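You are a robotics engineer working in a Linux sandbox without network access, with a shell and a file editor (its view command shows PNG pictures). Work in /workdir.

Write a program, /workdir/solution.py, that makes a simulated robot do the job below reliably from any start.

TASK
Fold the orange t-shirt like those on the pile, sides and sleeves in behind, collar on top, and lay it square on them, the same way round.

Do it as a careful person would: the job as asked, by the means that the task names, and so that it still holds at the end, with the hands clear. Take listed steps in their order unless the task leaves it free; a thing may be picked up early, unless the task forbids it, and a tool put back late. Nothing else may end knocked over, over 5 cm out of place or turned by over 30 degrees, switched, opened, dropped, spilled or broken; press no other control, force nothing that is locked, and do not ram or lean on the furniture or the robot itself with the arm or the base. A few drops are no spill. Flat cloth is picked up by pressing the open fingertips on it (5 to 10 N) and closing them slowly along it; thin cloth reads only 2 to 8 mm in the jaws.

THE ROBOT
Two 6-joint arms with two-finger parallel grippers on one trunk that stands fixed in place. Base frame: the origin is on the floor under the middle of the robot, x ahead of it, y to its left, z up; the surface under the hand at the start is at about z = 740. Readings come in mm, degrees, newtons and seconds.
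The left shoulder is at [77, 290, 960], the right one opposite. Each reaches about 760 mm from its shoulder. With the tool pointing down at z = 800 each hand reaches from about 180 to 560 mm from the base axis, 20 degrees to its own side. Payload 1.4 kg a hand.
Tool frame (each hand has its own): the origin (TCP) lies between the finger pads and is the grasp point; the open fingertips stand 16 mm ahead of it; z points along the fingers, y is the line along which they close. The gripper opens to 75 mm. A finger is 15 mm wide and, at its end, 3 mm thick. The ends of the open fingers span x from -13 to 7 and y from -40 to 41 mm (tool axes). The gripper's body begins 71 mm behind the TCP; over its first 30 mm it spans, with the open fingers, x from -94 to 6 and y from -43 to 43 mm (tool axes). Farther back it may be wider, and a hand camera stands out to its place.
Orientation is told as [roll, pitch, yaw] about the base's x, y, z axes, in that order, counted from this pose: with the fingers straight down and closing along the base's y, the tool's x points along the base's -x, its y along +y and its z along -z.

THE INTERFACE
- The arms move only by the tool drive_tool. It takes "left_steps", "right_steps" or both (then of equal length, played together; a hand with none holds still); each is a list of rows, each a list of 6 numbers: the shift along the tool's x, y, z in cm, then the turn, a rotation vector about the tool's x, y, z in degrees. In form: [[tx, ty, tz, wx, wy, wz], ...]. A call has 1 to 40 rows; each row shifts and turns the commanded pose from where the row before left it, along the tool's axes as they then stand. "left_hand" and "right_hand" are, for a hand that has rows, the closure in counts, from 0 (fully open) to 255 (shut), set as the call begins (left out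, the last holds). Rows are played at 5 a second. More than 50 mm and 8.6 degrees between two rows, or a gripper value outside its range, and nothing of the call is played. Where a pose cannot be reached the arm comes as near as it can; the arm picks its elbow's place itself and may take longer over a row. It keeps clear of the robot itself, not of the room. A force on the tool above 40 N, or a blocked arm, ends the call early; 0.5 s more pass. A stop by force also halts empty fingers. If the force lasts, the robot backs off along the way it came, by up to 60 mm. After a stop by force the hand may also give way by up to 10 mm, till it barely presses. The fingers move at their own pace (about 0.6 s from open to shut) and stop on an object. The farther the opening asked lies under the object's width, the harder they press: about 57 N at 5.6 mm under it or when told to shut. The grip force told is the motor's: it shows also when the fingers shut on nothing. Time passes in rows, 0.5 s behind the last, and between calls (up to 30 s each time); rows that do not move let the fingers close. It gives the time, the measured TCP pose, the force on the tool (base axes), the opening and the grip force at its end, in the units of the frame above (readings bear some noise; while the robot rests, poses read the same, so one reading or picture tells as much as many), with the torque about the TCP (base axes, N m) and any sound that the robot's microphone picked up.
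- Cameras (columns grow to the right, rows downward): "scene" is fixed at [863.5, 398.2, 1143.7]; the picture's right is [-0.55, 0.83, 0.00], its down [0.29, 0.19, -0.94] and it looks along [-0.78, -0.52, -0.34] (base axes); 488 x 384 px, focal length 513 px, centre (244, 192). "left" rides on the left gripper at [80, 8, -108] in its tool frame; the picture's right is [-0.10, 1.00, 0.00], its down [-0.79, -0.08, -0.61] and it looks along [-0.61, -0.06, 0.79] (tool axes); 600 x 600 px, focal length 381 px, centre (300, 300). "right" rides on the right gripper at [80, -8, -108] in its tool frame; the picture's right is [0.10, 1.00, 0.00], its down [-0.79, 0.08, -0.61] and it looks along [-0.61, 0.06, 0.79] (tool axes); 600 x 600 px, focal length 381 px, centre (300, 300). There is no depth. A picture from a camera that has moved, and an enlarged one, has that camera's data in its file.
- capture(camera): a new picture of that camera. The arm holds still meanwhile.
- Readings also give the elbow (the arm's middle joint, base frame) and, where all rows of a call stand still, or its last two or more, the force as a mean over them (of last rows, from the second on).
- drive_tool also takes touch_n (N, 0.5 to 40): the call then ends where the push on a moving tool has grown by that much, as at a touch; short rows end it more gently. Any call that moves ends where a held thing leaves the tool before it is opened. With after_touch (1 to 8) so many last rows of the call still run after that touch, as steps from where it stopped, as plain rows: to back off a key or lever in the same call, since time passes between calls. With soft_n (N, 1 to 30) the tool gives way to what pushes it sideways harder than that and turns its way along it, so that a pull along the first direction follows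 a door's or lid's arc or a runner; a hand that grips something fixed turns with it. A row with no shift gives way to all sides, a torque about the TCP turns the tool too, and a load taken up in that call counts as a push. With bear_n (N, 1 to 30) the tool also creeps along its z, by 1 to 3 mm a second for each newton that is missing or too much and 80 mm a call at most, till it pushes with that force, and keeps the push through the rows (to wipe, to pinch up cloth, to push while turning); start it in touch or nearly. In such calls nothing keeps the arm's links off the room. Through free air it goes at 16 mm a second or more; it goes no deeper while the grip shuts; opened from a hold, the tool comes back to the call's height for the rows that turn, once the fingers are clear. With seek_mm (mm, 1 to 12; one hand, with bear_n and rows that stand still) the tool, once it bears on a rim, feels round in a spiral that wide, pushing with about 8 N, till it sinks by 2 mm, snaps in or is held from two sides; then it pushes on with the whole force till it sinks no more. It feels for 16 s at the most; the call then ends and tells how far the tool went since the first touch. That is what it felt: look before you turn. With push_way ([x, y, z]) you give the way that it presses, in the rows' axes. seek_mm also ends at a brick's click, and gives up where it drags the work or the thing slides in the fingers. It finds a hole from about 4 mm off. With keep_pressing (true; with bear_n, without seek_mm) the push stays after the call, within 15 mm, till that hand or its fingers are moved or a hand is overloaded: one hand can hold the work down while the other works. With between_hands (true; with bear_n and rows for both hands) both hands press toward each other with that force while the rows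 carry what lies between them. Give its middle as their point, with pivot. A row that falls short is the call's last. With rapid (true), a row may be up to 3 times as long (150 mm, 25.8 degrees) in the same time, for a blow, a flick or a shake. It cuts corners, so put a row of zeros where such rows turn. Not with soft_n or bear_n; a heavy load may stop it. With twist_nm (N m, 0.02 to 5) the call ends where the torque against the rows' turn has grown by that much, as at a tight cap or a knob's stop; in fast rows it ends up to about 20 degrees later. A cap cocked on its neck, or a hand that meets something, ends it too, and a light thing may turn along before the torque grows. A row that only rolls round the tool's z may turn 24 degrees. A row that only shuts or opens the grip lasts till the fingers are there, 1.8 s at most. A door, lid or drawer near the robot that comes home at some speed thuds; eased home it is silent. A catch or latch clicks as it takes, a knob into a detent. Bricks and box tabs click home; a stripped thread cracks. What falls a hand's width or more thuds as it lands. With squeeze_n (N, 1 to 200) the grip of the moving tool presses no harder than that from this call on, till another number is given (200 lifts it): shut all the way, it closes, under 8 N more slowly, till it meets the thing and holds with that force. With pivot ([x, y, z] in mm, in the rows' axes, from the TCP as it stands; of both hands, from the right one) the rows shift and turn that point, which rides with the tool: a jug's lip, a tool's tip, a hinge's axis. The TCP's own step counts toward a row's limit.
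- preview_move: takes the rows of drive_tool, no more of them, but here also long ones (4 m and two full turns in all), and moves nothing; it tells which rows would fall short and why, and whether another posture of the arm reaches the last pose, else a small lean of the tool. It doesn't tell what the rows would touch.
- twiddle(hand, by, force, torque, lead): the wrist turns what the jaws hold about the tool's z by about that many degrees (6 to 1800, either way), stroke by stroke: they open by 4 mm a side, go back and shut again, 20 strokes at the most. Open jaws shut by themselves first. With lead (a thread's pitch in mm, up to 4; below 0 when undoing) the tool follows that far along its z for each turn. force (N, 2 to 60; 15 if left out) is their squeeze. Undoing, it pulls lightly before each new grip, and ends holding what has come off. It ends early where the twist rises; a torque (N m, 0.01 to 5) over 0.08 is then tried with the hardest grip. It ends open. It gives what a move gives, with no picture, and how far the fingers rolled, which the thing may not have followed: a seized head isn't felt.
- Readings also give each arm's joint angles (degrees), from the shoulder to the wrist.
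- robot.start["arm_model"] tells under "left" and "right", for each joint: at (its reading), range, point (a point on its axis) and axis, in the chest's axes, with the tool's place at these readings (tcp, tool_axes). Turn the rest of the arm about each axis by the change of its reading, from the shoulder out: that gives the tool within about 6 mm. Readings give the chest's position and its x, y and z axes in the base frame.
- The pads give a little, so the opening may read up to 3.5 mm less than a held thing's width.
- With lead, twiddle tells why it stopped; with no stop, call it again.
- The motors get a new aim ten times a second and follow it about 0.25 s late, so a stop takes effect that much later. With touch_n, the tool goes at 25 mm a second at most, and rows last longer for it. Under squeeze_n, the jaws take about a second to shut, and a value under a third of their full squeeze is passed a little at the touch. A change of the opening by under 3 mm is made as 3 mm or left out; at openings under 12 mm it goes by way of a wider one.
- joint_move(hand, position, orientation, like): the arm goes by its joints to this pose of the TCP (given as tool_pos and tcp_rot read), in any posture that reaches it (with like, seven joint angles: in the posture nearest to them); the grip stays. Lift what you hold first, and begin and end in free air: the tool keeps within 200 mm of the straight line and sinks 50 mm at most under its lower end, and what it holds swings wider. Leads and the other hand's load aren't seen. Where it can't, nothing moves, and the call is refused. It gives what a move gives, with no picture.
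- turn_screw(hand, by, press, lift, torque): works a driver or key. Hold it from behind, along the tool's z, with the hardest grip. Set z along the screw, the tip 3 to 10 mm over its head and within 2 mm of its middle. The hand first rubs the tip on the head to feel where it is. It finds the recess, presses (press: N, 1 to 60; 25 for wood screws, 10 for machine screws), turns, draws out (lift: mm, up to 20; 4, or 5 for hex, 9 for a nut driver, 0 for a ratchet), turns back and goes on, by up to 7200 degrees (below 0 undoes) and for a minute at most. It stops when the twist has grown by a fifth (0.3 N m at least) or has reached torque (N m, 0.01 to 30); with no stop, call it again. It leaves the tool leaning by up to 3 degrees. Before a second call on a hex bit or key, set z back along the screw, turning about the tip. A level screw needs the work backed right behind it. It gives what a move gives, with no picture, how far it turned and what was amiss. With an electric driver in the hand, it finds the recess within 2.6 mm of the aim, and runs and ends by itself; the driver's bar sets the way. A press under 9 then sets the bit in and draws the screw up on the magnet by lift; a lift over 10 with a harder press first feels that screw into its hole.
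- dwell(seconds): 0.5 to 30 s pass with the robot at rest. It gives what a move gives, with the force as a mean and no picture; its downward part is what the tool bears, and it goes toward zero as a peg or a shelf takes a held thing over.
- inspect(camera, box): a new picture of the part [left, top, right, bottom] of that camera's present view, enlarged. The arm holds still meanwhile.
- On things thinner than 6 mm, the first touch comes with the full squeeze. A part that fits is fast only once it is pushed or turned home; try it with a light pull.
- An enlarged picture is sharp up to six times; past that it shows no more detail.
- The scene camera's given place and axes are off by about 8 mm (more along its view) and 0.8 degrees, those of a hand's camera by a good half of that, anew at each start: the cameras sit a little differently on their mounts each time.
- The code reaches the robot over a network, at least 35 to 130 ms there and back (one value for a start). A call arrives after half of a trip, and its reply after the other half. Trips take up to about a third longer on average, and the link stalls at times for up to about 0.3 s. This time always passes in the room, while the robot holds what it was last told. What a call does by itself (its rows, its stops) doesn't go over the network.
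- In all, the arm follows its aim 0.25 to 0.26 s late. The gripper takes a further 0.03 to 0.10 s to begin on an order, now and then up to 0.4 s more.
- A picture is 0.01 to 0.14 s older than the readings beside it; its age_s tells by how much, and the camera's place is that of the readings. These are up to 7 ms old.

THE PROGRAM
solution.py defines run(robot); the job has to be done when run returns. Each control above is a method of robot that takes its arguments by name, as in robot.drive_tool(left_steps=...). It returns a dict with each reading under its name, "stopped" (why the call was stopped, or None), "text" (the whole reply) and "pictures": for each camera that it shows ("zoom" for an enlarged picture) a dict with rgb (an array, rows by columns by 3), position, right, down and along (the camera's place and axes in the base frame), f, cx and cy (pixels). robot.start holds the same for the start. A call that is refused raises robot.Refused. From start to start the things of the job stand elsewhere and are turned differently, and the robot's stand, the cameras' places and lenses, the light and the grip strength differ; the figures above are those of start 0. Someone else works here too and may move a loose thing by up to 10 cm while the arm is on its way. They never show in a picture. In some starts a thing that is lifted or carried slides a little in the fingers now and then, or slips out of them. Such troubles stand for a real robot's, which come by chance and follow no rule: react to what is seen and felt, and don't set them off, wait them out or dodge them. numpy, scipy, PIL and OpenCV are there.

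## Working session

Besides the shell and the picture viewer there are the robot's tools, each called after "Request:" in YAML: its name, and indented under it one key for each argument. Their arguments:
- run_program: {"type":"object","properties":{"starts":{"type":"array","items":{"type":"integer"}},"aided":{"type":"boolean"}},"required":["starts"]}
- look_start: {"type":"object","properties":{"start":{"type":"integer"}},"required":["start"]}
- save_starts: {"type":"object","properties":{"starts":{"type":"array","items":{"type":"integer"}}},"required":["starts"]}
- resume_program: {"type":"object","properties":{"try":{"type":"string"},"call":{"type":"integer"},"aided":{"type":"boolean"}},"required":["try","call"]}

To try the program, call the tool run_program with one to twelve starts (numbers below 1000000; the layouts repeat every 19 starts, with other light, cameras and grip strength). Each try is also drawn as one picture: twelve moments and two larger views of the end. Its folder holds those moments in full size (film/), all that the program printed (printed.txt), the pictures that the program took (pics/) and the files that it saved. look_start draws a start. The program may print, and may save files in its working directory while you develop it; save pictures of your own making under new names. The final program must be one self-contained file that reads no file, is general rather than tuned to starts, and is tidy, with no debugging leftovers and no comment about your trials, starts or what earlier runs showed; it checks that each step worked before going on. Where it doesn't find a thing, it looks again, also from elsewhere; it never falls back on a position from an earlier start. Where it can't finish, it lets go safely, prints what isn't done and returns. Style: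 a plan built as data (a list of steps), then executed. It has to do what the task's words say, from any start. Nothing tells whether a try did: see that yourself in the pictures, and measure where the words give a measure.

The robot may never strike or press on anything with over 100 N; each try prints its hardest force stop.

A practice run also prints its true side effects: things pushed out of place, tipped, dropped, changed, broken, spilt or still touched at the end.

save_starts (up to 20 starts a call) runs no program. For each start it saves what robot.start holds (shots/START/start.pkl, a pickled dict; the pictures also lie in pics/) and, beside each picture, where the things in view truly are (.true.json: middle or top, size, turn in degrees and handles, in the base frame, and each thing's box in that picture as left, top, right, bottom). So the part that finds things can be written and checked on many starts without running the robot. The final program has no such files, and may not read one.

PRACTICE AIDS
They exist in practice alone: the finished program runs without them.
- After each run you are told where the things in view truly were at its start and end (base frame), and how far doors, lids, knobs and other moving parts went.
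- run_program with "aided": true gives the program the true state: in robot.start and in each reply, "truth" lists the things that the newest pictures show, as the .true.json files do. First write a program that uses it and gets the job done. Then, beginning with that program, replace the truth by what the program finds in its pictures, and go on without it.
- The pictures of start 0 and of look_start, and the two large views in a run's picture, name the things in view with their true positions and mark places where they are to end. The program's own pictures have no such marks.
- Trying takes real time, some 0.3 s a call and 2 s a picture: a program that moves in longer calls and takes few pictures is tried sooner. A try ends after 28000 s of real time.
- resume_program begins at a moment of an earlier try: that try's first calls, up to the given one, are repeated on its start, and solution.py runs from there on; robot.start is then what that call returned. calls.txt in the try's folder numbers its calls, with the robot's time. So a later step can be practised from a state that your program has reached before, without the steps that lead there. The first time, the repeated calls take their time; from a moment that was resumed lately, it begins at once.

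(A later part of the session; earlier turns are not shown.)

```bash
cd /workdir && cat src/kin.py && sed -n 245,295p src/job.py
```

```text
import collections
import contextlib
import copy
import itertools
import math

import cv2
import numpy as np
from scipy import ndimage
from scipy.spatial import cKDTree
from scipy.spatial.distance import cdist
from scipy.spatial.transform import Rotation

# ---------------------------------------------------------------- geometry (mm, degrees)

UP = np.array([0.0, 0.0, 1.0])


def norm(v):
    return np.linalg.norm(v, axis=-1)


def unit(v):
    v = np.asarray(v, float)
    return v / np.maximum(norm(v), 1e-9)[..., None]


def dot(a, b):
    return (a * b).sum(-1)


def wrap(angle, period=360.0):
    return (angle + period / 2) % period - period / 2


def heading(v):
    v = np.asarray(v, float)
    return np.degrees(np.arctan2(v[..., 1], v[..., 0]))


def way(angle):
    return np.stack([np.cos(np.radians(angle)), np.sin(np.radians(angle))], -1)


def across(v):
    return np.stack([-v[..., 1], v[..., 0]], -1)


def at_height(xy, z):
    xy = np.asarray(xy, float)[..., :2]
    return np.concatenate([xy, (np.zeros(xy.shape[:-1]) + z)[..., None]], -1)


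def turn(vector):
    return Rotation.from_rotvec(np.asarray(vector, float), degrees=True).as_matrix()


def turn_of(matrix):
    return Rotation.from_matrix(matrix).as_rotvec(degrees=True)


def grid(*axes):
    return np.stack(np.meshgrid(*axes, indexing="ij"), -1).reshape(-1, len(axes)).astype(float)


def disc(radius):
    size = 2 * int(round(radius)) + 1
    return cv2.getStructuringElement(cv2.MORPH_ELLIPSE, (size, size))


def blur(image, sigma):
    return cv2.GaussianBlur(np.asarray(image, np.float32), (0, 0), sigma)


# ---------------------------------------------------------------- the arms

HANDS = ("left", "right")
SIDE = {"left": 1.0, "right": -1.0}
OTHER = {"left": "right", "right": "left"}
BASE = {hand: np.array([60.0, 300.0 * SIDE[hand], 960.0]) for hand in HANDS}
DOWN = np.diag([-1.0, 1.0, -1.0])
LOW = np.array([-148.0, -60.0, 24.0, -88.0, 12.0, -118.0])
HIGH = np.array([173.0, 118.0, 165.0, 88.0, 168.0, 118.0])
UPPER_ARM, FOREARM, FOREARM_KINK, WRIST = 264.0, 252.2, 13.76, 74.0
TCP = np.array([43.9, 0.0, 166.3])            # from the wrist's centre, in tool axes
TIP = TCP + [3.0, 0.0, 16.0]                  # between the fingertips
LENS = TCP + [80.0, 0.0, -108.0]
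FULL_OPENING = 75.0


def attitude(yaw, lean, roll=0.0):
    """Tool axes: fingers down, rolled about themselves, leaned forward, then turned by yaw."""
    angles = np.stack(np.broadcast_arrays(yaw, -np.asarray(lean, float), roll), -1)
    matrix = Rotation.from_euler("ZYZ", angles.reshape(-1, 3), degrees=True).as_matrix()
    return (matrix @ DOWN).reshape(angles.shape[:-1] + (3, 3))


def links(hand, joints):
    """Shoulder, elbow, wrist joint, wrist centre and tool axes."""
    side = SIDE[hand]
    q = np.moveaxis(np.radians(joints), -1, 0)[..., None]
    out = np.concatenate([np.cos(q[0]), -side * np.sin(q[0]), 0 * q[0]], -1)

    def along(angle):
        return np.sin(angle) * out + np.cos(angle) * UP

    pitch = q[1] + q[2] + q[3]
    shoulder = BASE[hand] + 20.0 * out
    elbow = shoulder + UPPER_ARM * along(q[1])
    wrist = elbow + FOREARM * along(q[1] + q[2] - math.radians(FOREARM_KINK))
    swing = side * (q[4] - math.pi / 2)
    z = np.cos(swing) * along(pitch) + np.sin(swing) * np.cross(UP, out)
    back = -along(pitch - math.pi / 2)
    x = np.cos(q[5]) * back - side * np.sin(q[5]) * np.cross(z, back)
    return shoulder, elbow, wrist, wrist + WRIST * along(pitch), np.stack([x, np.cross(z, x), z], -1)


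def pose_of(hand, joints, point=TIP):
    *_, centre, axes = links(hand, joints)
    return centre + axes @ point, axes


def joints_for(hand, place, axes, point=TIP):
    """Joint angles for a pose; out of reach the elbow comes out beyond its range."""
    side = SIDE[hand]
    w = place - axes @ point - BASE[hand]
    out = unit(w * [1.0, 1.0, 0.0])
    x, z = axes[..., 0], axes[..., 2]
    pitch = np.arctan2(dot(z, out), z[..., 2]) % (2 * math.pi)
    swing = np.arcsin(np.clip(dot(z, np.cross(UP, out)), -1, 1))
    back = np.cos(pitch)[..., None] * out - np.sin(pitch)[..., None] * UP
    roll = np.arctan2(dot(np.cross(back, x), z), dot(back, x))
    u, v = dot(w, out) - 20.0 - WRIST * np.sin(pitch), w[..., 2] - WRIST * np.cos(pitch)
    bend = np.arccos(np.clip((u * u + v * v - UPPER_ARM ** 2 - FOREARM ** 2) / (2 * UPPER_ARM * FOREARM), -1, 1))
    lift = np.arctan2(u, v) - np.arctan2(FOREARM * np.sin(bend), UPPER_ARM + FOREARM * np.cos(bend))
    bend = bend + math.radians(FOREARM_KINK)
    return np.degrees(np.stack([-side * np.arctan2(out[..., 1], out[..., 0]), lift, bend, pitch - lift - bend,
                                math.pi / 2 + side * swing, -side * roll], -1))


def slack(joints):
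    return np.minimum(joints - LOW, HIGH - joints).min(-1)


HAND_BALLS = np.array([[0, 0, 0, 42], [0, 0, 50, 36], [0, 0, 90, 48], [25, 35, 100, 26], [25, -35, 100, 26],
                       [-25, 35, 100, 26], [-25, -35, 100, 26], [35, 15, 135, 24], [35, -15, 135, 24],
                       [44, 0, 165, 20], [75, 0, 50, 14], [130, 0, 50, 24]], float)
BALL_RADII = np.r_[[42.0] * 4, [40.0] * 4, HAND_BALLS[:, 3]]
WIDE_RADII = BALL_RADII + np.r_[0, 0, 13, 13, 13, 6, 0, 0, 6, [0] * 11]      # with more room at elbow and wrist


def balls(hand, joints):
    """Centres of spheres (BALL_RADII) that wrap the arm, the gripper and its camera."""
    shoulder, elbow, wrist, centre, axes = links(hand, joints)
    arm = [a + (b - a) * k for a, b in ((shoulder, elbow), (elbow, wrist)) for k in (0.25, 0.5, 0.75, 1.0)]
    tool = centre[..., None, :] + np.einsum("...ij,kj->...ki", axes, HAND_BALLS[:, :3])
    return np.concatenate([np.stack(arm, -2), tool], -2)


def arms_gap(joints):
    a, b = (balls(hand, joints[hand]) for hand in HANDS)
    return (norm(a[..., :, None, :] - b[..., None, :, :]) - WIDE_RADII[:, None] - WIDE_RADII).min((-1, -2))


def trunk_distance(points):
    """Distance from the beam that carries the arms and from the post on it."""
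    beam = norm(np.maximum(np.abs(points - [10.0, 0.0, 860.0]) - [135.0, 385.0, 35.0], 0))
    return np.minimum(beam, norm(points[..., :2]) - 45.0)


def trunk_gap(hand, joints):
    return (trunk_distance(balls(hand, joints)) - BALL_RADII)[..., 6:].min(-1)


def outward(hand, place):
    return heading(np.asarray(place)[..., :2] - BASE[hand][:2])


def distance(hand, place):
    return norm(np.asarray(place)[..., :2] - BASE[hand][:2])


            self.shirt = self.shirt_in(shots, chart_around(rough.middle, 400))
            unseen = self.shirt.unseen_rim()
            unseen = unseen[(self.table.inside(unseen) > 12) & (self.pile.gap(unseen) > 45)]
            if len(unseen) < 3:
                return
            wanted = np.vstack([around(spot, 70)[::5] for spot in unseen[::len(unseen) // 6 + 1]])

    # ---- spreading the shirt out

    def in_the_open(self, places, margin):
        return (self.table.inside(places) > margin) & (self.pile.gap(places) > margin + 21)

    def line_is_flat(self, side):
        """Whether the shirt has its full length that far from its middle, as far as the table shows it."""
        collar, hem = self.shirt.ends(side)
        hem_shows = self.in_the_open(self.shirt.frame.place([np.nan_to_num(hem), side]), 6)
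        return bool(abs(collar - np.interp(abs(side), *OUTLINE[:5].T[::-1])) < 20
                    and abs(hem - SHIRT_LENGTH - 4) < (24 if hem_shows else 45))

    def band_is_flat(self):
        """Whether the middle band of the shirt, which will show in the end, lies flat with its front up."""
        return bool(self.shirt and self.shirt.frame and all(map(self.line_is_flat, (-56, 0, 56)))
                    and np.all(np.abs(self.shirt.print_offset) < [25, 20]))

    def side_is_spread(self, side, least=120):
        shows = {down: self.in_the_open(self.shirt.frame.place([down, 130 * side]), 0) for down in (80, 150, 250, 370)}
        return all(self.shirt.edge(side, down) > (least if shown else least - 22) for down, shown in shows.items())

    def is_spread(self):
        """Whether the shirt lies ready for folding; one lift alone, or a last one by the hem, leaves pleats in it."""
        if len(self.edges_held) < 2 or self.edges_held[-1] == 0 or not self.band_is_flat():
            return False
        held, first = self.edges_held[-1], first_side(self.work_place.angle)
        least = {held: 120 if held == first else 85}
        return all(self.side_is_spread(side, least.get(side, max(146 - 2 * len(self.edges_held), 120))) for side in (1, -1))

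    def heap_floor(self, places):
        """How high the pile, or the shirt while it is crumpled, may reach at these places."""
        shirt = self.shirt
        height = np.interp(shirt.mask.sum() * shirt.chart.step ** 2, [60000, 100000], [38, 0])
        return np.maximum(self.pile.floor(places), self.z + np.minimum(shirt.chart.read(shirt.depth, places), height))

    def free_rim(self):
        """Places just inside the shirt's rim where the fingers can press on the table."""
        points = self.shirt.inset(18)
        points = points[self.in_the_open(points, 14)]
        if not len(points):
            raise Trouble("no part of the shirt lies free on the table")
        return points

    def corner_pairs(self, leading=None, width=150, line=None, limit=np.inf):
```

```bash
cd /workdir && cat src/rig.py src/look.py
```

```text
# ---------------------------------------------------------------- moving

class Trouble(Exception):
    """A step did not work out; the plan decides how to go on."""


ROW_TIME, ROW_TURN, TRAVEL_SPEED = 0.2, 7.4, 210.0
FRICTION_LAG = np.array([0.17, 0.55, 0.35, 0.25, 0.35, 0.35])
ARMS_GAP, TRUNK_GAP, FLOOR_GAP = 62.0, 42.0, 9.0
ATTITUDES = grid(np.arange(-180, 180, 15), [-62, -45, -30, -15, 0, 8, 16, 24, 31, 38, 44, 55, 67, 80, 95, 110], [0])
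FAR_ATTITUDES = grid([-45, -30, -18, -8, 0, 8, 18, 30, 45], [62, 75, 86, 96, 106], np.arange(-88, 89, 22))
ROLLED_ATTITUDES = grid(np.arange(-180, 180, 15), [-62, -45, 55, 67, 80, 95], [-48, -24, 24, 48])
PINCH_TILT = 44.0                             # lets two hands pinch a hand's width apart
BULKY = np.r_[4:15, 18, 19]                   # the balls from the forearm on, without the fingers


def through(points, pieces=12):
    """A finely drawn polyline through the given points."""
    points = np.asarray(points, float)
    ticks = np.linspace(0, len(points) - 1, (len(points) - 1) * pieces + 1)
    return np.column_stack([np.interp(ticks, np.arange(len(points)), column) for column in points.T])


def rows_of(tracks, speed):
    """Resamples finely drawn joint tracks into rows that all hands play together."""
    span = 0.0
    for hand, track in tracks.items():
        place, axes = pose_of(hand, track, TCP)
        turned = norm(turn_of(axes[:-1].transpose(0, 2, 1) @ axes[1:]))
        span = np.maximum(span, np.maximum(norm(np.diff(place, axis=0)) / (speed * ROW_TIME), turned / ROW_TURN))
    clock = np.r_[0.0, np.cumsum(span + 1e-6)]
    ticks = np.linspace(0, clock[-1], math.ceil(clock[-1]) + 1)[1:]
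    return {hand: np.column_stack([np.interp(ticks, clock, q) for q in track.T]) for hand, track in tracks.items()}


def twists_of(hand, choices, tilt):
    """How far each attitude twists the ridge of cloth in the jaws, with the hand one way round and the other."""
    if not tilt:
        return [np.abs(wrap(choices[:, 0] + flip)) for flip in (0, 180)]
    level, rise = way(tilt - PINCH_TILT)
    wanted = np.array([-SIDE[hand] * level, 0.0, rise]) @ attitude(*choices.T)[..., ::2]
    return [np.degrees(np.arccos(np.clip(wanted @ way(angle), -1, 1))) for angle in (180 - PINCH_TILT, PINCH_TILT - 14)]


def has_room(hand, joints, floor):
    """Whether the arm keeps clear of the trunk and of what lies below it."""
    spheres = balls(hand, joints)[..., BULKY, :]
    return ((spheres[..., 2] - BALL_RADII[BULKY] - floor(spheres)).min(-1) > FLOOR_GAP) & (trunk_gap(hand, joints) > TRUNK_GAP)


class Postures:
    """The ways in which a hand can reach a waypoint, with their costs for the hand one way round and the other.

    A waypoint is x, y, z, the heading of the ridge of cloth in the jaws, how much that matters, and the fingers'
    wanted tilt along the ridge toward the other hand (0 leaves it free).
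    """

    def __init__(self, hand, waypoint, floor):
        ridge, care, tilt = waypoint[3:]
        far = FAR_ATTITUDES[(FAR_ATTITUDES[:, 2] == 0) | (tilt > 0)] + [outward(hand, waypoint) - ridge, 0, 0]
        choices = [ATTITUDES] + [far] * int(distance(hand, waypoint) > 600)
        if tilt > PINCH_TILT:
            choices.append(ROLLED_ATTITUDES[np.min(twists_of(hand, ROLLED_ATTITUDES, tilt), 0) < 20])
        choices = np.vstack(choices)
        joints = joints_for(hand, waypoint[:3], attitude(*(choices + [ridge, 0, 0]).T))
        fits = np.flatnonzero(slack(joints) > 4.0)
        fits = fits[has_room(hand, joints[fits], floor)]
        if not len(fits):
            raise Trouble(f"the {hand} hand cannot reach {np.round(waypoint[:3])}")
        self.joints = joints[fits]
        self.spheres = balls(hand, self.joints)[:, 2:].astype(np.float32)
        strain = 0.1 * (choices[fits, 1] / 45) ** 2 + np.abs(choices[fits, 2]) / 200 + 0.5 / slack(self.joints)
        self.costs = [strain + care * ((twist / 45) ** 2 + 2000 * (twist > 100)) for twist in twists_of(hand, choices[fits], tilt)]

    def gaps(self, other):
        apart = cdist(self.spheres.reshape(-1, 3), other.spheres.transpose(1, 0, 2).reshape(-1, 3))
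        apart = (apart.reshape(self.spheres.shape[:2] + (-1,)) - WIDE_RADII[2:, None]).min(1)
        return (apart.reshape(len(apart), -1, len(other.joints)) - WIDE_RADII[2:, None]).min(1)

    def steps_from(self, other):
        return (cdist(self.joints, other.joints, "sqeuclidean") / 45 ** 2).astype(np.float32)


def plan_tracks(paths, floor, start=None):
    """The cheapest joint tracks along the hands' waypoints that keep the arms apart, and their cost."""
    options = [[Postures(hand, waypoint, floor) for waypoint in path] for hand, path in paths.items()]
    for hand, line in zip(paths if start else (), options):
        line[0].costs = [cost + (norm(line[0].joints - start[hand]) / 20) ** 2 for cost in line[0].costs]
    crowding = [np.maximum(0, ARMS_GAP - both[0].gaps(both[1])) ** 2 / 12 if len(both) == 2 else 0.0
                for both in zip(*options)]
    steps = [[line[k].steps_from(line[k - 1]) for k in range(1, len(line))] for line in options]
    best = None
    for flips in np.ndindex((2,) * len(paths)):
        totals = []
        for k, both in enumerate(zip(*options)):
            total = totals[-1] if k else 0.0
            if k and len(both) == 1:
                total = (steps[0][k - 1] + total).min(1)
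            elif k:
                rows, columns = (np.argsort(total.min(axis))[:40] for axis in (1, 0))
                total = (steps[0][k - 1][:, rows, None] + total[np.ix_(rows, columns)]).min(1)
                total = (total[:, :, None] + steps[1][k - 1].T[columns]).min(1)
            totals.append(total + crowding[k] + sum(np.ix_(*(one.costs[flip] for one, flip in zip(both, flips)))))
        if best is None or totals[-1].min() < best[-1].min():
            best = totals
    if best[-1].min() > 100:
        raise Trouble("the hands would wring the cloth or meet each other")
    picks = []
    for k in reversed(range(len(best))):
        onward = sum(np.ix_(*(line[k][pick] for line, pick in zip(steps, picks[0])))) if picks else 0.0
        picks.insert(0, np.unravel_index((best[k] + onward).argmin(), best[k].shape))
    tracks = {hand: np.array([one.joints[pick[i]] for one, pick in zip(options[i], picks)]) for i, hand in enumerate(paths)}
    if len(tracks) == 2 and arms_gap({hand: through(track, 3) for hand, track in tracks.items()}).min() < ARMS_GAP - 12:
        raise Trouble("the arms would be in each other's way")
    return tracks, best[-1].min()


class Rig:
    """The robot, moved in calibrated coordinates."""

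    def __init__(self, robot):
        self.robot, self.reply = robot, robot.start
        self.calibration = Calibration()
        self.order, self.aim, self.trend, self.adrift = {}, {}, {}, set()
        self.take_readings_as_orders(HANDS)

    @property
    def table_z(self):
        return self.calibration.table_z

    def read_pose(self, hand):
        axes = Rotation.from_euler("xyz", self.reply[hand + "_tcp_rot"], degrees=True).as_matrix() @ DOWN
        return np.array(self.reply[hand + "_tool_pos"], float), axes

    def read_joints(self, hand):
        return joints_for(hand, *self.read_pose(hand), TCP)

    def corrected(self, hand, joints):
        return joints + self.calibration.joint_error(hand, joints)

    def joints(self, hand):
        """The true joint angles that the hand was last sent to."""
        return self.corrected(hand, self.aim[hand])

    def held(self, hands):
        return {hand: self.joints(hand) for hand in hands}

    def tip(self, hand):
        return pose_of(hand, self.corrected(hand, self.read_joints(hand)))[0]

    def width(self, hand):
        return self.reply[hand + "_gripper_width"]

    def force(self, hand):
        return np.array(self.reply.get(hand + "_mean force", self.reply[hand + "_ft_force"]), float)

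    def take_readings_as_orders(self, hands):
        for hand in hands:
            self.order[hand], self.aim[hand], self.trend[hand] = self.read_pose(hand), self.read_joints(hand), np.zeros(6)

    def step_to(self, hand, joints):
        """The row that takes the hand's order to true joint angles, ahead of friction."""
        error = self.calibration.joint_error
        aim = joints - error(hand, joints - error(hand, joints))
        self.trend[hand], self.aim[hand] = np.clip(self.trend[hand] + aim - self.aim[hand], -1, 1), aim
        place, axes = self.order[hand]
        goal = pose_of(hand, np.clip(aim + FRICTION_LAG * self.trend[hand], LOW, HIGH), TCP)
        shift, turned = axes.T @ (goal[0] - place), turn_of(axes.T @ goal[1])
        share = 1 / max(1, norm(shift) / 49.8, norm(turned) / 8.55)
        self.order[hand] = place + axes @ shift * share, axes @ turn(turned * share)
        return (np.r_[shift / 10, turned] * share).tolist()

    def drive(self, steps, opening=None):
        """Plays rows; False if one of them fell short."""
        options = {}
        for hand, rows in steps.items():
            options[hand + "_steps"] = rows
            if opening is not None:
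                options[hand + "_hand"] = int(round(255 * (1 - opening / FULL_OPENING)))
        try:
            self.reply = self.robot.drive_tool(**options)
            fault = self.reply["stopped"]
        except self.robot.Refused as refusal:
            fault = str(refusal)
        short = any("out of reach" in key for key in self.reply)
        if fault or short:
            self.adrift.update(steps)
            self.take_readings_as_orders([hand for hand, rows in steps.items() if fault or np.any(rows)])
        if fault:
            raise Trouble(f"a move was cut short: {fault}")
        return not short

    def anchor(self):
        """After a move was cut short only a whole pose makes the hand's order certain again, since rows tell changes."""
        for hand in sorted(self.adrift):
            place, axes = self.order[hand]
            angles = Rotation.from_matrix(axes @ DOWN).as_euler("xyz", degrees=True)
            with contextlib.suppress(self.robot.Refused):
                self.reply = self.robot.joint_move(hand=hand, position=place.tolist(), orientation=angles.tolist(),
                                                   like=list(self.reply[hand + "_joint angles"]))
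                self.adrift.remove(hand)

    def play(self, rows, opening=None):
        """Drives the hands through rows of joint angles, going on past a row that falls a little short."""
        count, first, shortfalls = len(next(iter(rows.values()))), 0, 0
        while first < count:
            batch = {hand: joints[first:first + 40] for hand, joints in rows.items()}
            if self.drive({hand: [self.step_to(hand, q) for q in batch[hand]] for hand in rows}, opening):
                first += 40
                continue
            shortfalls += 1
            first += 1 + sum(norm(batch[hand] - self.joints(hand)) for hand in rows).argmin()
            if shortfalls > 5:
                raise Trouble("the arms cannot follow their way")

    def follow(self, tracks, speed=TRAVEL_SPEED, opening=None):
        """Drives the hands from where they are along tracks of joint angles."""
        tracks = {hand: through(np.vstack([self.joints(hand), track]), 6) for hand, track in tracks.items()}
        self.play(rows_of(tracks, speed), opening)

    def travel(self, goals, opening=None):
        """Takes empty hands to joint angles, keeping clear of each other, the trunk and the cloth."""
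        now = {hand: self.joints(hand) for hand in HANDS}
        end = {hand: goals.get(hand, now[hand]) for hand in HANDS}
        best = None
        for detours in grid(range(4), range(4)).astype(int):
            tracks, gaps = {}, []
            for hand, detour in zip(HANDS, detours):
                middle = (now[hand] + end[hand]) / 2
                middle += ([0] * 6, [0, -12, -5, 0, 0, 0], [-18, -14, 0, 0, 0, 0], [-40, -25, 5, 0, 0, 0])[detour]
                tracks[hand] = through([now[hand], middle, end[hand]])
                low = (balls(hand, tracks[hand])[..., 2] - BALL_RADII).min(1)
                gaps += [trunk_gap(hand, tracks[hand]), 35.0 + low - min(low[0], low[-1], self.table_z + 110)]
            gaps.append(arms_gap(tracks) - 30.0)
            fault = sum(max(0.0, min(30.0, gap[0], gap[-1]) - gap.min()) for gap in gaps)
            if best is None or fault + detours.sum() < best[0]:
                best = fault + detours.sum(), tracks
            if best[0] < 1:
                break
        self.play(rows_of(best[1], TRAVEL_SPEED), opening)

    def set_fingers(self, hands, opening):
        self.drive({hand: [[0.0] * 6] for hand in hands}, opening)

    def shot_of(self, hand, picture):
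        shot = Shot(hand, picture, self.read_joints(hand))
        shot.hide_balls(balls(OTHER[hand], self.read_joints(OTHER[hand])), BALL_RADII + 8)
        self.calibration.add(shot, self.width(hand) > FULL_OPENING - 1)
        return shot

    def shoot(self, hand):
        return self.shot_of(hand, self.robot.capture(camera=hand)["pictures"][hand])


# ---------------------------------------------------------------- looking at the table

CAMERA_AXES = np.array([[0.0, -0.79, -0.61], [1.0, 0.0, 0.0], [0.0, -0.61, 0.79]])


def view_quality(hand, joints, spots):
    """How well the hand's camera would see each spot, from 0 to 1."""
    lens, axes = pose_of(hand, joints, LENS)
    rays = spots - lens[:, None]
    v = rays @ (axes @ turn([0, 0, 5.7 * SIDE[hand]]) @ CAMERA_AXES)
    x, y = v[..., 0] / np.maximum(v[..., 2], 1), v[..., 1] / np.maximum(v[..., 2], 1)
    seen = (np.abs(x) < 0.74) & (y > -0.74) & (y < -0.22 + np.maximum(np.abs(x) - 0.42, 0))
    past_trunk = trunk_distance(spots - rays * (spots[:, 2:] - 870.0) / np.minimum(rays[..., 2:], -1)) > 30
    return seen * past_trunk * unit(rays)[..., 2] ** 2


def viewpoint(rig, hand, spots, seen, other):
    """Joint angles from which the hand adds most to what is seen of the spots."""
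    chance = np.random.default_rng(0)
    low, high = np.array([-100, -30, 45, 20, 35, -110]), np.array([85, 60, 120, 80, 145, 110])
    joints, now = chance.uniform(low, high, (1200, 6)), rig.joints(hand)
    for scatter in (12.0, 7.0, 4.0, 2.0):
        quality = view_quality(hand, joints, spots)
        tip = pose_of(hand, joints)[0]
        score = (np.maximum(quality, seen) + 0.25 * quality).mean(1) - np.abs(joints - now).max(1) / 1500
        score -= np.maximum(0, rig.table_z + 200 - tip[:, 2]) / 100
        top = np.argsort(-score)[:250]
        gap = np.minimum(arms_gap({hand: joints[top], OTHER[hand]: other}), trunk_gap(hand, joints[top]))
        best = joints[top[np.argsort(np.maximum(0, 70 - gap) / 100 - score[top])[:25]]]
        joints = np.r_[best, np.clip(np.repeat(best, 20, 0) + chance.normal(0, scatter, (500, 6)), low, high)]
    return best[0]


ASIDE = np.array([-5.0, -22.0, 100.0, 78.0, 90.0, 0.0])
OVERLOOK = np.array([40.0, -15.0, 90.0, 80.0, 122.0, -110.0])


def look_at(rig, places):
    """One shot of the places from each hand."""
    spots = at_height(places, rig.table_z)
    first = min(HANDS, key=lambda hand: abs(distance(hand, spots.mean(0)) - 480))
    goals = {first: viewpoint(rig, first, spots, 0.0, ASIDE)}
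    goals[OTHER[first]] = viewpoint(rig, OTHER[first], spots, view_quality(first, goals[first][None], spots), goals[first])
    rig.travel(goals, FULL_OPENING)
    rig.anchor()
    return [shot for shot in map(rig.shoot, HANDS) if shot.trusted]


def around(centre, radius):
    offsets = grid(np.linspace(-1, 1, 9), np.linspace(-1, 1, 9))
    return np.asarray(centre)[:2] + offsets[norm(offsets) < 1.1] * radius


class TopView:
    """Shots joined into one view from straight above, leaving out what a box with the hidden corners covers."""

    def __init__(self, shots, chart, z, hidden=None):
        self.chart = chart
        self.rgb = np.zeros(chart.shape + (3,), np.uint8)
        self.table, self.cloth = np.zeros(chart.shape, bool), np.zeros(chart.shape, bool)
        best = np.zeros(chart.shape, np.float32)
        for shot in shots:
            steep = shot.steepness() * (True if hidden is None else ~shot.silhouette(hidden))
            kinds = np.dstack([*colours(shot.rgb), steep > 0]).astype(np.float32)
            rgb, steep, kinds = shot.laid_on(chart, z, shot.rgb, steep, kinds)
            inside = kinds[..., 2] > 0.99
            better = inside & (steep > best)
            self.rgb[better], best[better] = rgb[better], steep[better]
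            self.cloth |= inside & (kinds[..., 0] > 0.5)
            self.table |= inside & (kinds[..., 1] > 0.5)
        self.cloth &= ~self.table
        self.seen = best > 0
        red, _, blue = cv2.split(blur(self.rgb, 0.8) + 1)
        patch = np.ones((int(36 / chart.step),) * 2, np.uint8)
        self.ink = (self.seen & ~self.table & (red < 0.72 * cv2.morphologyEx(red, cv2.MORPH_CLOSE, patch))
                    & (blue / red > 1.3 * cv2.morphologyEx(blue / red, cv2.MORPH_OPEN, patch)))


def chart_around(centre, radius, step=1.0):
    return Chart(np.asarray(centre) - radius, np.asarray(centre) + radius, step)


def parts_of(mask, chart, least_area):
    """The connected parts of a mask with their holes filled, largest first."""
    contours = cv2.findContours(mask.astype(np.uint8), cv2.RETR_EXTERNAL, cv2.CHAIN_APPROX_NONE)[0]
    return [cv2.fillPoly(np.zeros(mask.shape, np.uint8), [contour], 1) > 0
            for contour in sorted(contours, key=cv2.contourArea, reverse=True)
            if cv2.contourArea(contour) * chart.step ** 2 > least_area]


class Table:
    """The table top, as far as it has been seen."""

    def __init__(self, shots, z):
        self.shots, self.z = list(shots), z
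        self.add([])

    def add(self, shots):
        self.shots += shots
        view = TopView(self.shots, TABLE_CHART, self.z)
        parts = parts_of(cv2.morphologyEx(view.table.astype(np.uint8), cv2.MORPH_OPEN, disc(4)), TABLE_CHART, 50000)
        if not parts:
            raise Trouble("the table is not to be seen")
        top = cv2.fillPoly(np.zeros(TABLE_CHART.shape, np.uint8), [cv2.convexHull(np.argwhere(parts[0].T))], 1)
        self.depth = (ndimage.distance_transform_edt(top) - ndimage.distance_transform_edt(1 - top)) * TABLE_CHART.step

    def inside(self, places):
        """How far the places lie inside the table's edge."""
        return TABLE_CHART.read(self.depth, places)
```

```bash
cd /workdir && cat src/shirt.py; cat dev/t39.py dev/t43.py dev/t45.py dev/r3.py dev/mk.sh
```

```text
# ---------------------------------------------------------------- the shirt as seen from above
# Places on a shirt are (down, side): mm from the collar's tips toward the hem, and to the left of its middle.

def mirrored(half):
    half = np.array(half, float)
    return np.vstack([half, half[::-1] * [1, -1]])


OUTLINE = mirrored([[11, 0], [9, 38], [0, 54], [15, 66], [48, 134], [114, 248], [187, 200], [174, 161], [424, 157]])
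EYE = np.array([[101.0, 33.0], [131.0, 46.5], [131.0, 18.0]])
PRINT = [EYE, EYE * [1, -1], mirrored([[135, 0], [147, 6.5]]),
         mirrored([[164, 14], [171, 25], [160, 35], [153, 55], [183, 38], [192, 16], [183, 9]])]
PRINT_MIDDLE, MIDDLE = np.array([150.0, 0.0]), np.array([212.0, 0.0])
SHIRT_LENGTH, BODY_SIDE = 424.0, 158.0
STRIP_SIDE, RIM_STEP, PRINT_FOUND = 88.0, 5.0, 0.62


class Frame:
    """A shirt's own axes on the table; the heading points toward its collar."""

    def __init__(self, place, angle, own=(0.0, 0.0)):
        self.angle, self.up, self.left = float(angle), way(angle), across(way(angle))
        self.axes = np.array([-self.up, self.left])
        self.origin = np.asarray(place, float)[:2] - np.asarray(own) @ self.axes

    def place(self, own):
        return self.origin + np.asarray(own, float) @ self.axes

    def own(self, places):
        return (np.asarray(places)[..., :2] - self.origin) @ self.axes.T

    def carried(self, before, after):
        """This frame, moved along with another."""
        return Frame(after.place(before.own(self.origin)), wrap(self.angle + after.angle - before.angle))


def find_print(ink, chart):
    """The frame in which the chest print matches the dark pixels best, and how well (0 to 1)."""
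    def stencil(angle, step):
        patch = Chart((-75 - step / 2,) * 2, (72, 72), step)
        frame = Frame((0, 0), angle, PRINT_MIDDLE)
        return blur(sum(patch.fill(frame.place(shape)) for shape in PRINT), 2.0 / step)

    def best_of(image, high, step, angles):
        found = []
        for angle in angles:
            mark = stencil(angle, step)
            score = 2 * cv2.matchTemplate(image, mark, cv2.TM_CCORR) / (
                cv2.matchTemplate(image ** 2, np.ones_like(mark), cv2.TM_CCORR) + (mark ** 2).sum())
            found.append((score.max(), angle, high - 72 - step * np.array(np.unravel_index(score.argmax(), score.shape))))
        return max(found, key=lambda one: one[0])

    image, high = np.pad(blur(ink, 2.0 / chart.step), 100), chart.high + 100 * chart.step
    _, angle, place = best_of(image[::3, ::3], high, 3 * chart.step, range(0, 360, 8))
    row, column = np.maximum((high - place - 82) / chart.step, 0).astype(int)
    size = int(168 / chart.step)
    score, angle, place = best_of(image[row:row + size, column:column + size], high - chart.step * np.array([row, column]),
                                  chart.step, angle + np.arange(-7, 7.1, 0.5))
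    return Frame(place, wrap(angle), PRINT_MIDDLE), float(score)


def rim_of(mask, chart):
    """Points round a mask's outer edge, evenly spaced, and the outward normal at each."""
    contour = max(cv2.findContours(mask.astype(np.uint8), cv2.RETR_EXTERNAL, cv2.CHAIN_APPROX_NONE)[0], key=len)
    line = ndimage.gaussian_filter1d(chart.place(contour[:, 0]), 3.0 / chart.step, axis=0, mode="wrap")
    length = np.r_[0.0, np.cumsum(norm(np.diff(line, axis=0)))]
    points = np.column_stack([np.interp(np.arange(0, length[-1], RIM_STEP), length, column) for column in line.T])
    return points, -across(unit(np.roll(points, -1, 0) - np.roll(points, 1, 0)))


def turned(points, angle):
    return points @ np.array([way(angle), across(way(angle))])


def fit_outline(rim, normals, guess, folded):
    """The frame near the guess in which the rim best follows the outline of a flat shirt with those sides folded."""
    chart = chart_around((0, 0), 300)
    shape = chart.fill(Frame((0, 0), 0, MIDDLE).place(OUTLINE))
    for side in folded:
        shape &= side * chart.places()[..., 1] < STRIP_SIDE
    outline, outward_normals = rim_of(shape, chart)
    tree, place, angle = cKDTree(np.c_[rim, 25 * normals]), guess.place(MIDDLE), guess.angle
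    for tolerance in (16.0, 12.0, 9.0, 9.0):
        arms = turned(outline, angle)
        gap, nearest = tree.query(np.c_[place + arms, 25 * turned(outward_normals, angle)])
        weight, normal = np.exp(-0.5 * (gap / tolerance) ** 2), normals[nearest]
        slopes = np.c_[normal, np.radians(dot(across(arms), normal))]
        change = np.linalg.solve(slopes.T * weight @ slopes + 3 * np.eye(3),
                                 slopes.T * weight @ dot(rim[nearest] - place - arms, normal))
        place, angle = place + change[:2], angle + change[2]
    return Frame(place, wrap(angle), MIDDLE)


class Cloth:
    """One patch of orange cloth in a top view."""

    def __init__(self, view, mask, folded=()):
        self.view, self.chart, self.mask = view, view.chart, mask
        self.rim, self.normals = rim_of(mask, self.chart)
        self.middle = self.chart.place(np.argwhere(mask).mean(0)[::-1])
        self.depth = cv2.distanceTransform(mask.astype(np.uint8), cv2.DIST_L2, 5) * self.chart.step
        ink = view.ink & (self.depth > 8)
        self.front_up = ink.sum() * self.chart.step ** 2 > 600
        self.print_frame, self.print_score = find_print(ink, self.chart)
        self.frame = fit_outline(self.rim, self.normals, self.print_frame, folded) if self.print_score > PRINT_FOUND else None

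    @property
    def print_offset(self):
        return self.frame.own(self.print_frame.place(PRINT_MIDDLE)) - PRINT_MIDDLE

    def unseen_rim(self):
        return self.rim[~self.chart.read(self.view.seen, self.rim + 8 * self.normals)]

    def inset(self, depth):
        """Points that lie that far inside the rim."""
        return np.vstack([rim_of(part, self.chart)[0] for part in parts_of(self.depth > depth, self.chart, 100)])

    def span(self, frame, axis, at):
        """Where the cloth begins and ends along one axis of a frame, on a line at that value of the other."""
        own = np.moveaxis(np.meshgrid(np.arange(-330.0, 520.0), at + np.arange(-8, 9, 4)), 0, -1)
        inside = self.chart.read(self.mask, frame.place(own[..., ::-1] if axis else own))
        return np.median([line[on, 0][[0, -1]] if on.any() else [np.nan] * 2 for line, on in zip(own, inside)], 0)

    def ends(self, side):
        return self.span(self.frame, 0, side)

    def edge(self, side, down):
        """How far the cloth reaches out to one side (1 or -1)."""
        return side * self.span(self.frame, 1, down)[int(side > 0)]


def patches_of(view, table):
    """Masks of the patches of cloth on the table, largest first."""
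    solid = cv2.morphologyEx(view.cloth.astype(np.uint8), cv2.MORPH_CLOSE, disc(14 / view.chart.step)) > 0
    mask = (view.cloth | solid & ~view.table) & (table.inside(view.chart.places()) > -6)
    return parts_of(cv2.morphologyEx(mask.astype(np.uint8), cv2.MORPH_OPEN, disc(2)), view.chart, 6000)


def sightings(shots, guess, z):
    """The camera's place and the print's frame at that height for each shot that shows it, from the nearest on."""
    found = []
    for shot in sorted(shots, key=lambda shot: norm(shot.position[:2] - guess)):
        view = TopView([shot], chart_around(guess, 200), z)
        near_cloth = cv2.erode(cv2.dilate(view.cloth.astype(np.uint8), disc(20)), disc(28)) > 0
        frame, score = find_print(view.ink & near_cloth, view.chart)
        if score > PRINT_FOUND:
            found.append((shot.position, frame))
    return found


def locate_print(shots, guess, z):
    """The height near z at which the lines of sight to a print meet, and its frame there (None if none is seen)."""
    found = sightings(shots, guess, z)
    for _ in range(2):
        if len(found) > 1:
            spots = np.array([frame.place(PRINT_MIDDLE) for _, frame in found])
            lenses = np.array([lens for lens, _ in found])
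            slants = (lenses[:, :2] - spots) / (lenses[:, 2:] - z)
            slants -= slants.mean(0)
            z -= (slants * spots).sum() / ((slants ** 2).sum() + 0.01)
            found = sightings(shots, guess, z)
    return z, found[0][1] if found else None


class Pile:
    """The folded shirts: a box in the frame of the top one's print."""

    def __init__(self, rig, guess, table):
        """Measures the cloth about that place, with more shots for as long as a part of its rim is out of sight."""
        self.bottom, shots, wanted = rig.table_z, [], around(guess, 190)
        for _ in range(3):
            shots += look_at(rig, wanted)
            table.add(shots[-2:])
            self.top, self.frame = locate_print(shots, guess, self.bottom + 35)
            if self.frame is None:
                raise Trouble("this cloth shows no print")
            face = self.face_in(shots, table)
            outside = face.rim + 8 * face.normals
            hidden = outside[~face.chart.read(face.view.table, outside) & (table.inside(outside) > 25)]
            if len(hidden) < 10:
                break
            wanted = around(hidden.mean(0), 110)
        self.box = np.array([np.mean([face.span(self.frame, 0, side) for side in (-50, 50)], 0),
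                             np.mean([face.span(self.frame, 1, down) for down in (60, 120, 180)], 0)])
        if not (np.abs(self.gap(face.rim)).mean() < 7 and self.size.max() < 0.62 * SHIRT_LENGTH):
            raise Trouble("this cloth is not folded")

    def face_in(self, shots, table):
        chest = self.frame.place(PRINT_MIDDLE)
        view, below = (TopView(shots, chart_around(chest, 280), z) for z in (self.top - 4, self.bottom + 8))
        view.table |= below.table
        view.cloth &= ~view.table
        for mask in patches_of(view, table):
            if view.chart.read(mask, chest):
                return Cloth(view, mask)
        raise Trouble("this print is on no cloth")

    def follow(self, shots):
        """Takes note if the shots show that the pile has been shifted."""
        for _, frame in sightings(shots, self.frame.place(PRINT_MIDDLE), self.top)[:1]:
            shift, turn_by = norm(frame.place(PRINT_MIDDLE) - self.frame.place(PRINT_MIDDLE)), abs(wrap(frame.angle - self.frame.angle))
            if shift < 130 and turn_by < 30 and (shift > 10 or turn_by > 4):
                self.frame = frame

    @property
    def middle(self):
        return self.frame.place(self.box.mean(1))

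    @property
    def size(self):
        return np.ptp(self.box, axis=1)

    def shifted(self, shift):
        other = copy.copy(self)
        other.frame = Frame(self.frame.origin + shift, self.frame.angle)
        return other

    def corners(self, margin):
        level = self.frame.place(grid(*(self.box + [-margin, margin])))
        return np.vstack([at_height(level, self.bottom), at_height(level, self.top)])

    def gap(self, places):
        """How far the places lie outside the pile."""
        out = np.abs(self.frame.own(places) - self.box.mean(1)) - self.size / 2
        return norm(np.maximum(out, 0)) + np.minimum(out.max(-1), 0)

    def floor(self, places):
        return np.where(self.gap(places) < 30, self.top, self.bottom)


from fake import *
import fake,sys
ob=fake.best_frames;R=[]
def bf(*a): r=ob(*a);R[:]=r;return r
fake.best_frames=bf
for k in map(int,sys.argv[1:]):
  t,p=scene_of(k);find_work_place(t,p);p=place_aside(p,t)
  for c,f in R[:12]:
    H=fold_hands(f.angle);s1=first_side(f.angle)
    st=half_fold_way({h:f.place([220,55*SIDE[h]]) for h in HANDS},740);ln=lambda f,s:fold_places(f,[[45,76*s],[400,76*s]],H)
    print(k,fr(f),round(c,1),'x2',cost(side_fold_way(*ln(f,-s1),740),p.floor)[:14],'x3',cost(st,p.floor)[:14],t.inside(f.place(grid([0,424],[-85,85]))))
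from fake import *
import fake,sys
class R:
    def __getattr__(s,n): return lambda *a,**k:None
fake.miss_of=lambda *a:np.zeros(3)
ost=fake.stroke;LAST=[]
def st(points,*a):
    r=ost(points,*a);LAST[:]=[points,*r];return r
fake.stroke=st
def slide(p,goal,on=False):
    t0=time.time()
    try: sh=push(R(),p,goal);k='push';lever=LAST[0][0,:2]+30*unit(sh)-p.middle
    except OutOfReach:
        if on: raise
        sh=drag(R(),p,goal);k='drag';lever=LAST[0][0,:2]-p.middle
    a=math.degrees(across(lever)@sh/PILE_GYRATION**2)
    p.frame=Frame(p.middle+sh*(1-(across(lever)@unit(sh))**2/PILE_GYRATION**2),p.frame.angle+a,p.box.mean(1))
    print('   ',k,LAST[1][0],np.round(stance_of(LAST[1],LAST[2][1])),'->',p.middle.round(),round(p.frame.angle),'margin',round(laying_margin(p)),round(time.time()-t0,1),flush=True)
for run,call in [a.split(':') for a in sys.argv[1:]]:
    job=undump(f'/workdir/runs/{run}/state_{int(call):03d}.pkl')[0];t=job.table;home=job.pile_as_found or job.pile;home.box[0,1]=225;p=home.shifted(0.);n=0
    w=find_work_place(t,p);g=place_aside(p,t);print(run,'home',p.middle,'aside',g.middle,'work',fr(w))
    try:
        while norm(p.middle-g.middle)>12+3*n: slide(p,g);n+=1
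        print('  sleeve gap',p.gap(w.place([[114,-248*first_side(w.angle)],[114,-282*first_side(w.angle)]])))
        rim=w.place(grid(range(0,425,30),[-85,0,85]))
        while laying_margin(p)<15 and n<20: g=handy_place(p,t,rim);print('  goal',g.middle,round(laying_margin(g)));slide(p,g);n+=1
        s=half_fold_way({h:w.place([224,50*SIDE[h]]) for h in HANDS},740)
        print('  lay',cost(s+laying_way(s[-1][4],p),p.floor),'gap',p.gap(rim).min().round())
        while norm(p.middle-home.middle)>22 and n<30: slide(p,home,True);n+=1
    except Trouble as e: print('  !!',e)
from fake import *
import fake,sys
job=undump('/workdir/runs/040_start1094/state_188.pkl')[0];p=job.pile;p.box=np.array([[3,225.],[-91,92]]);f=job.shirt.frame
for a in map(int,sys.argv[1:]):
  for s in (-130,-100,-70,-40):
    for o in range(190,300,4):
        p.frame=Frame(f.place([212-s,-o]),a,p.box.mean(1))
        if p.gap(job.shirt.rim).min()>18: break
    print(a,s,p.middle.round(),round(laying_margin(p)),end=' ')
    try: c=job.half_fold_carry()
    except Trouble as e: print(e);continue
    o=f'{c.cost:.0f}'+'s'*(len(c.pinches)-1)
    Rm=np.r_[at_height(p.frame.axes,0),[UP]]
    for k in (5,8):
      for h in HANDS:
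        t=c.tracks[h];a0=pose_of(h,t[c.marks[0] if h in c.pinches[-1][1] else 1])[1];dn=a0.T@-UP;rd=a0.T@at_height(job.shirt.frame.left,0)
        A=pose_of(h,t[c.marks[k]])[1];o+=f' {h[0]}{k} d{np.round(10*Rm@A@dn).astype(int)} r{np.round(10*Rm@A@rd).astype(int)}'
    print(' '.join(o.split()),flush=True)
CAP=2500
class _Cap(BaseException): pass
@hook(Job,'attempt')
def _(old,s,action):
    name=action.__name__ if action.__name__!='<lambda>' else 'hooked'
    if time.time()-_T0>CAP+{'fold_second_side':120,'slide_pile_nearer':300,'fold_and_lay':500,'slide_pile_back':900}.get(name,0): raise _Cap
    tag(f"  {name.replace('fold_','').ljust(6,'_')} real {time.time()-_T0:.0f}")
    old(s,getattr(Job,name))
_run=run
def run(robot):
    try: _run(robot)
    except _Cap: log('DONE capped')
cd /workdir; cat src/kin.py src/cal.py src/rig.py src/look.py src/shirt.py src/carry.py src/job.py src/plan.py dev/harness.py dev/hooks.py - > solution.py
```

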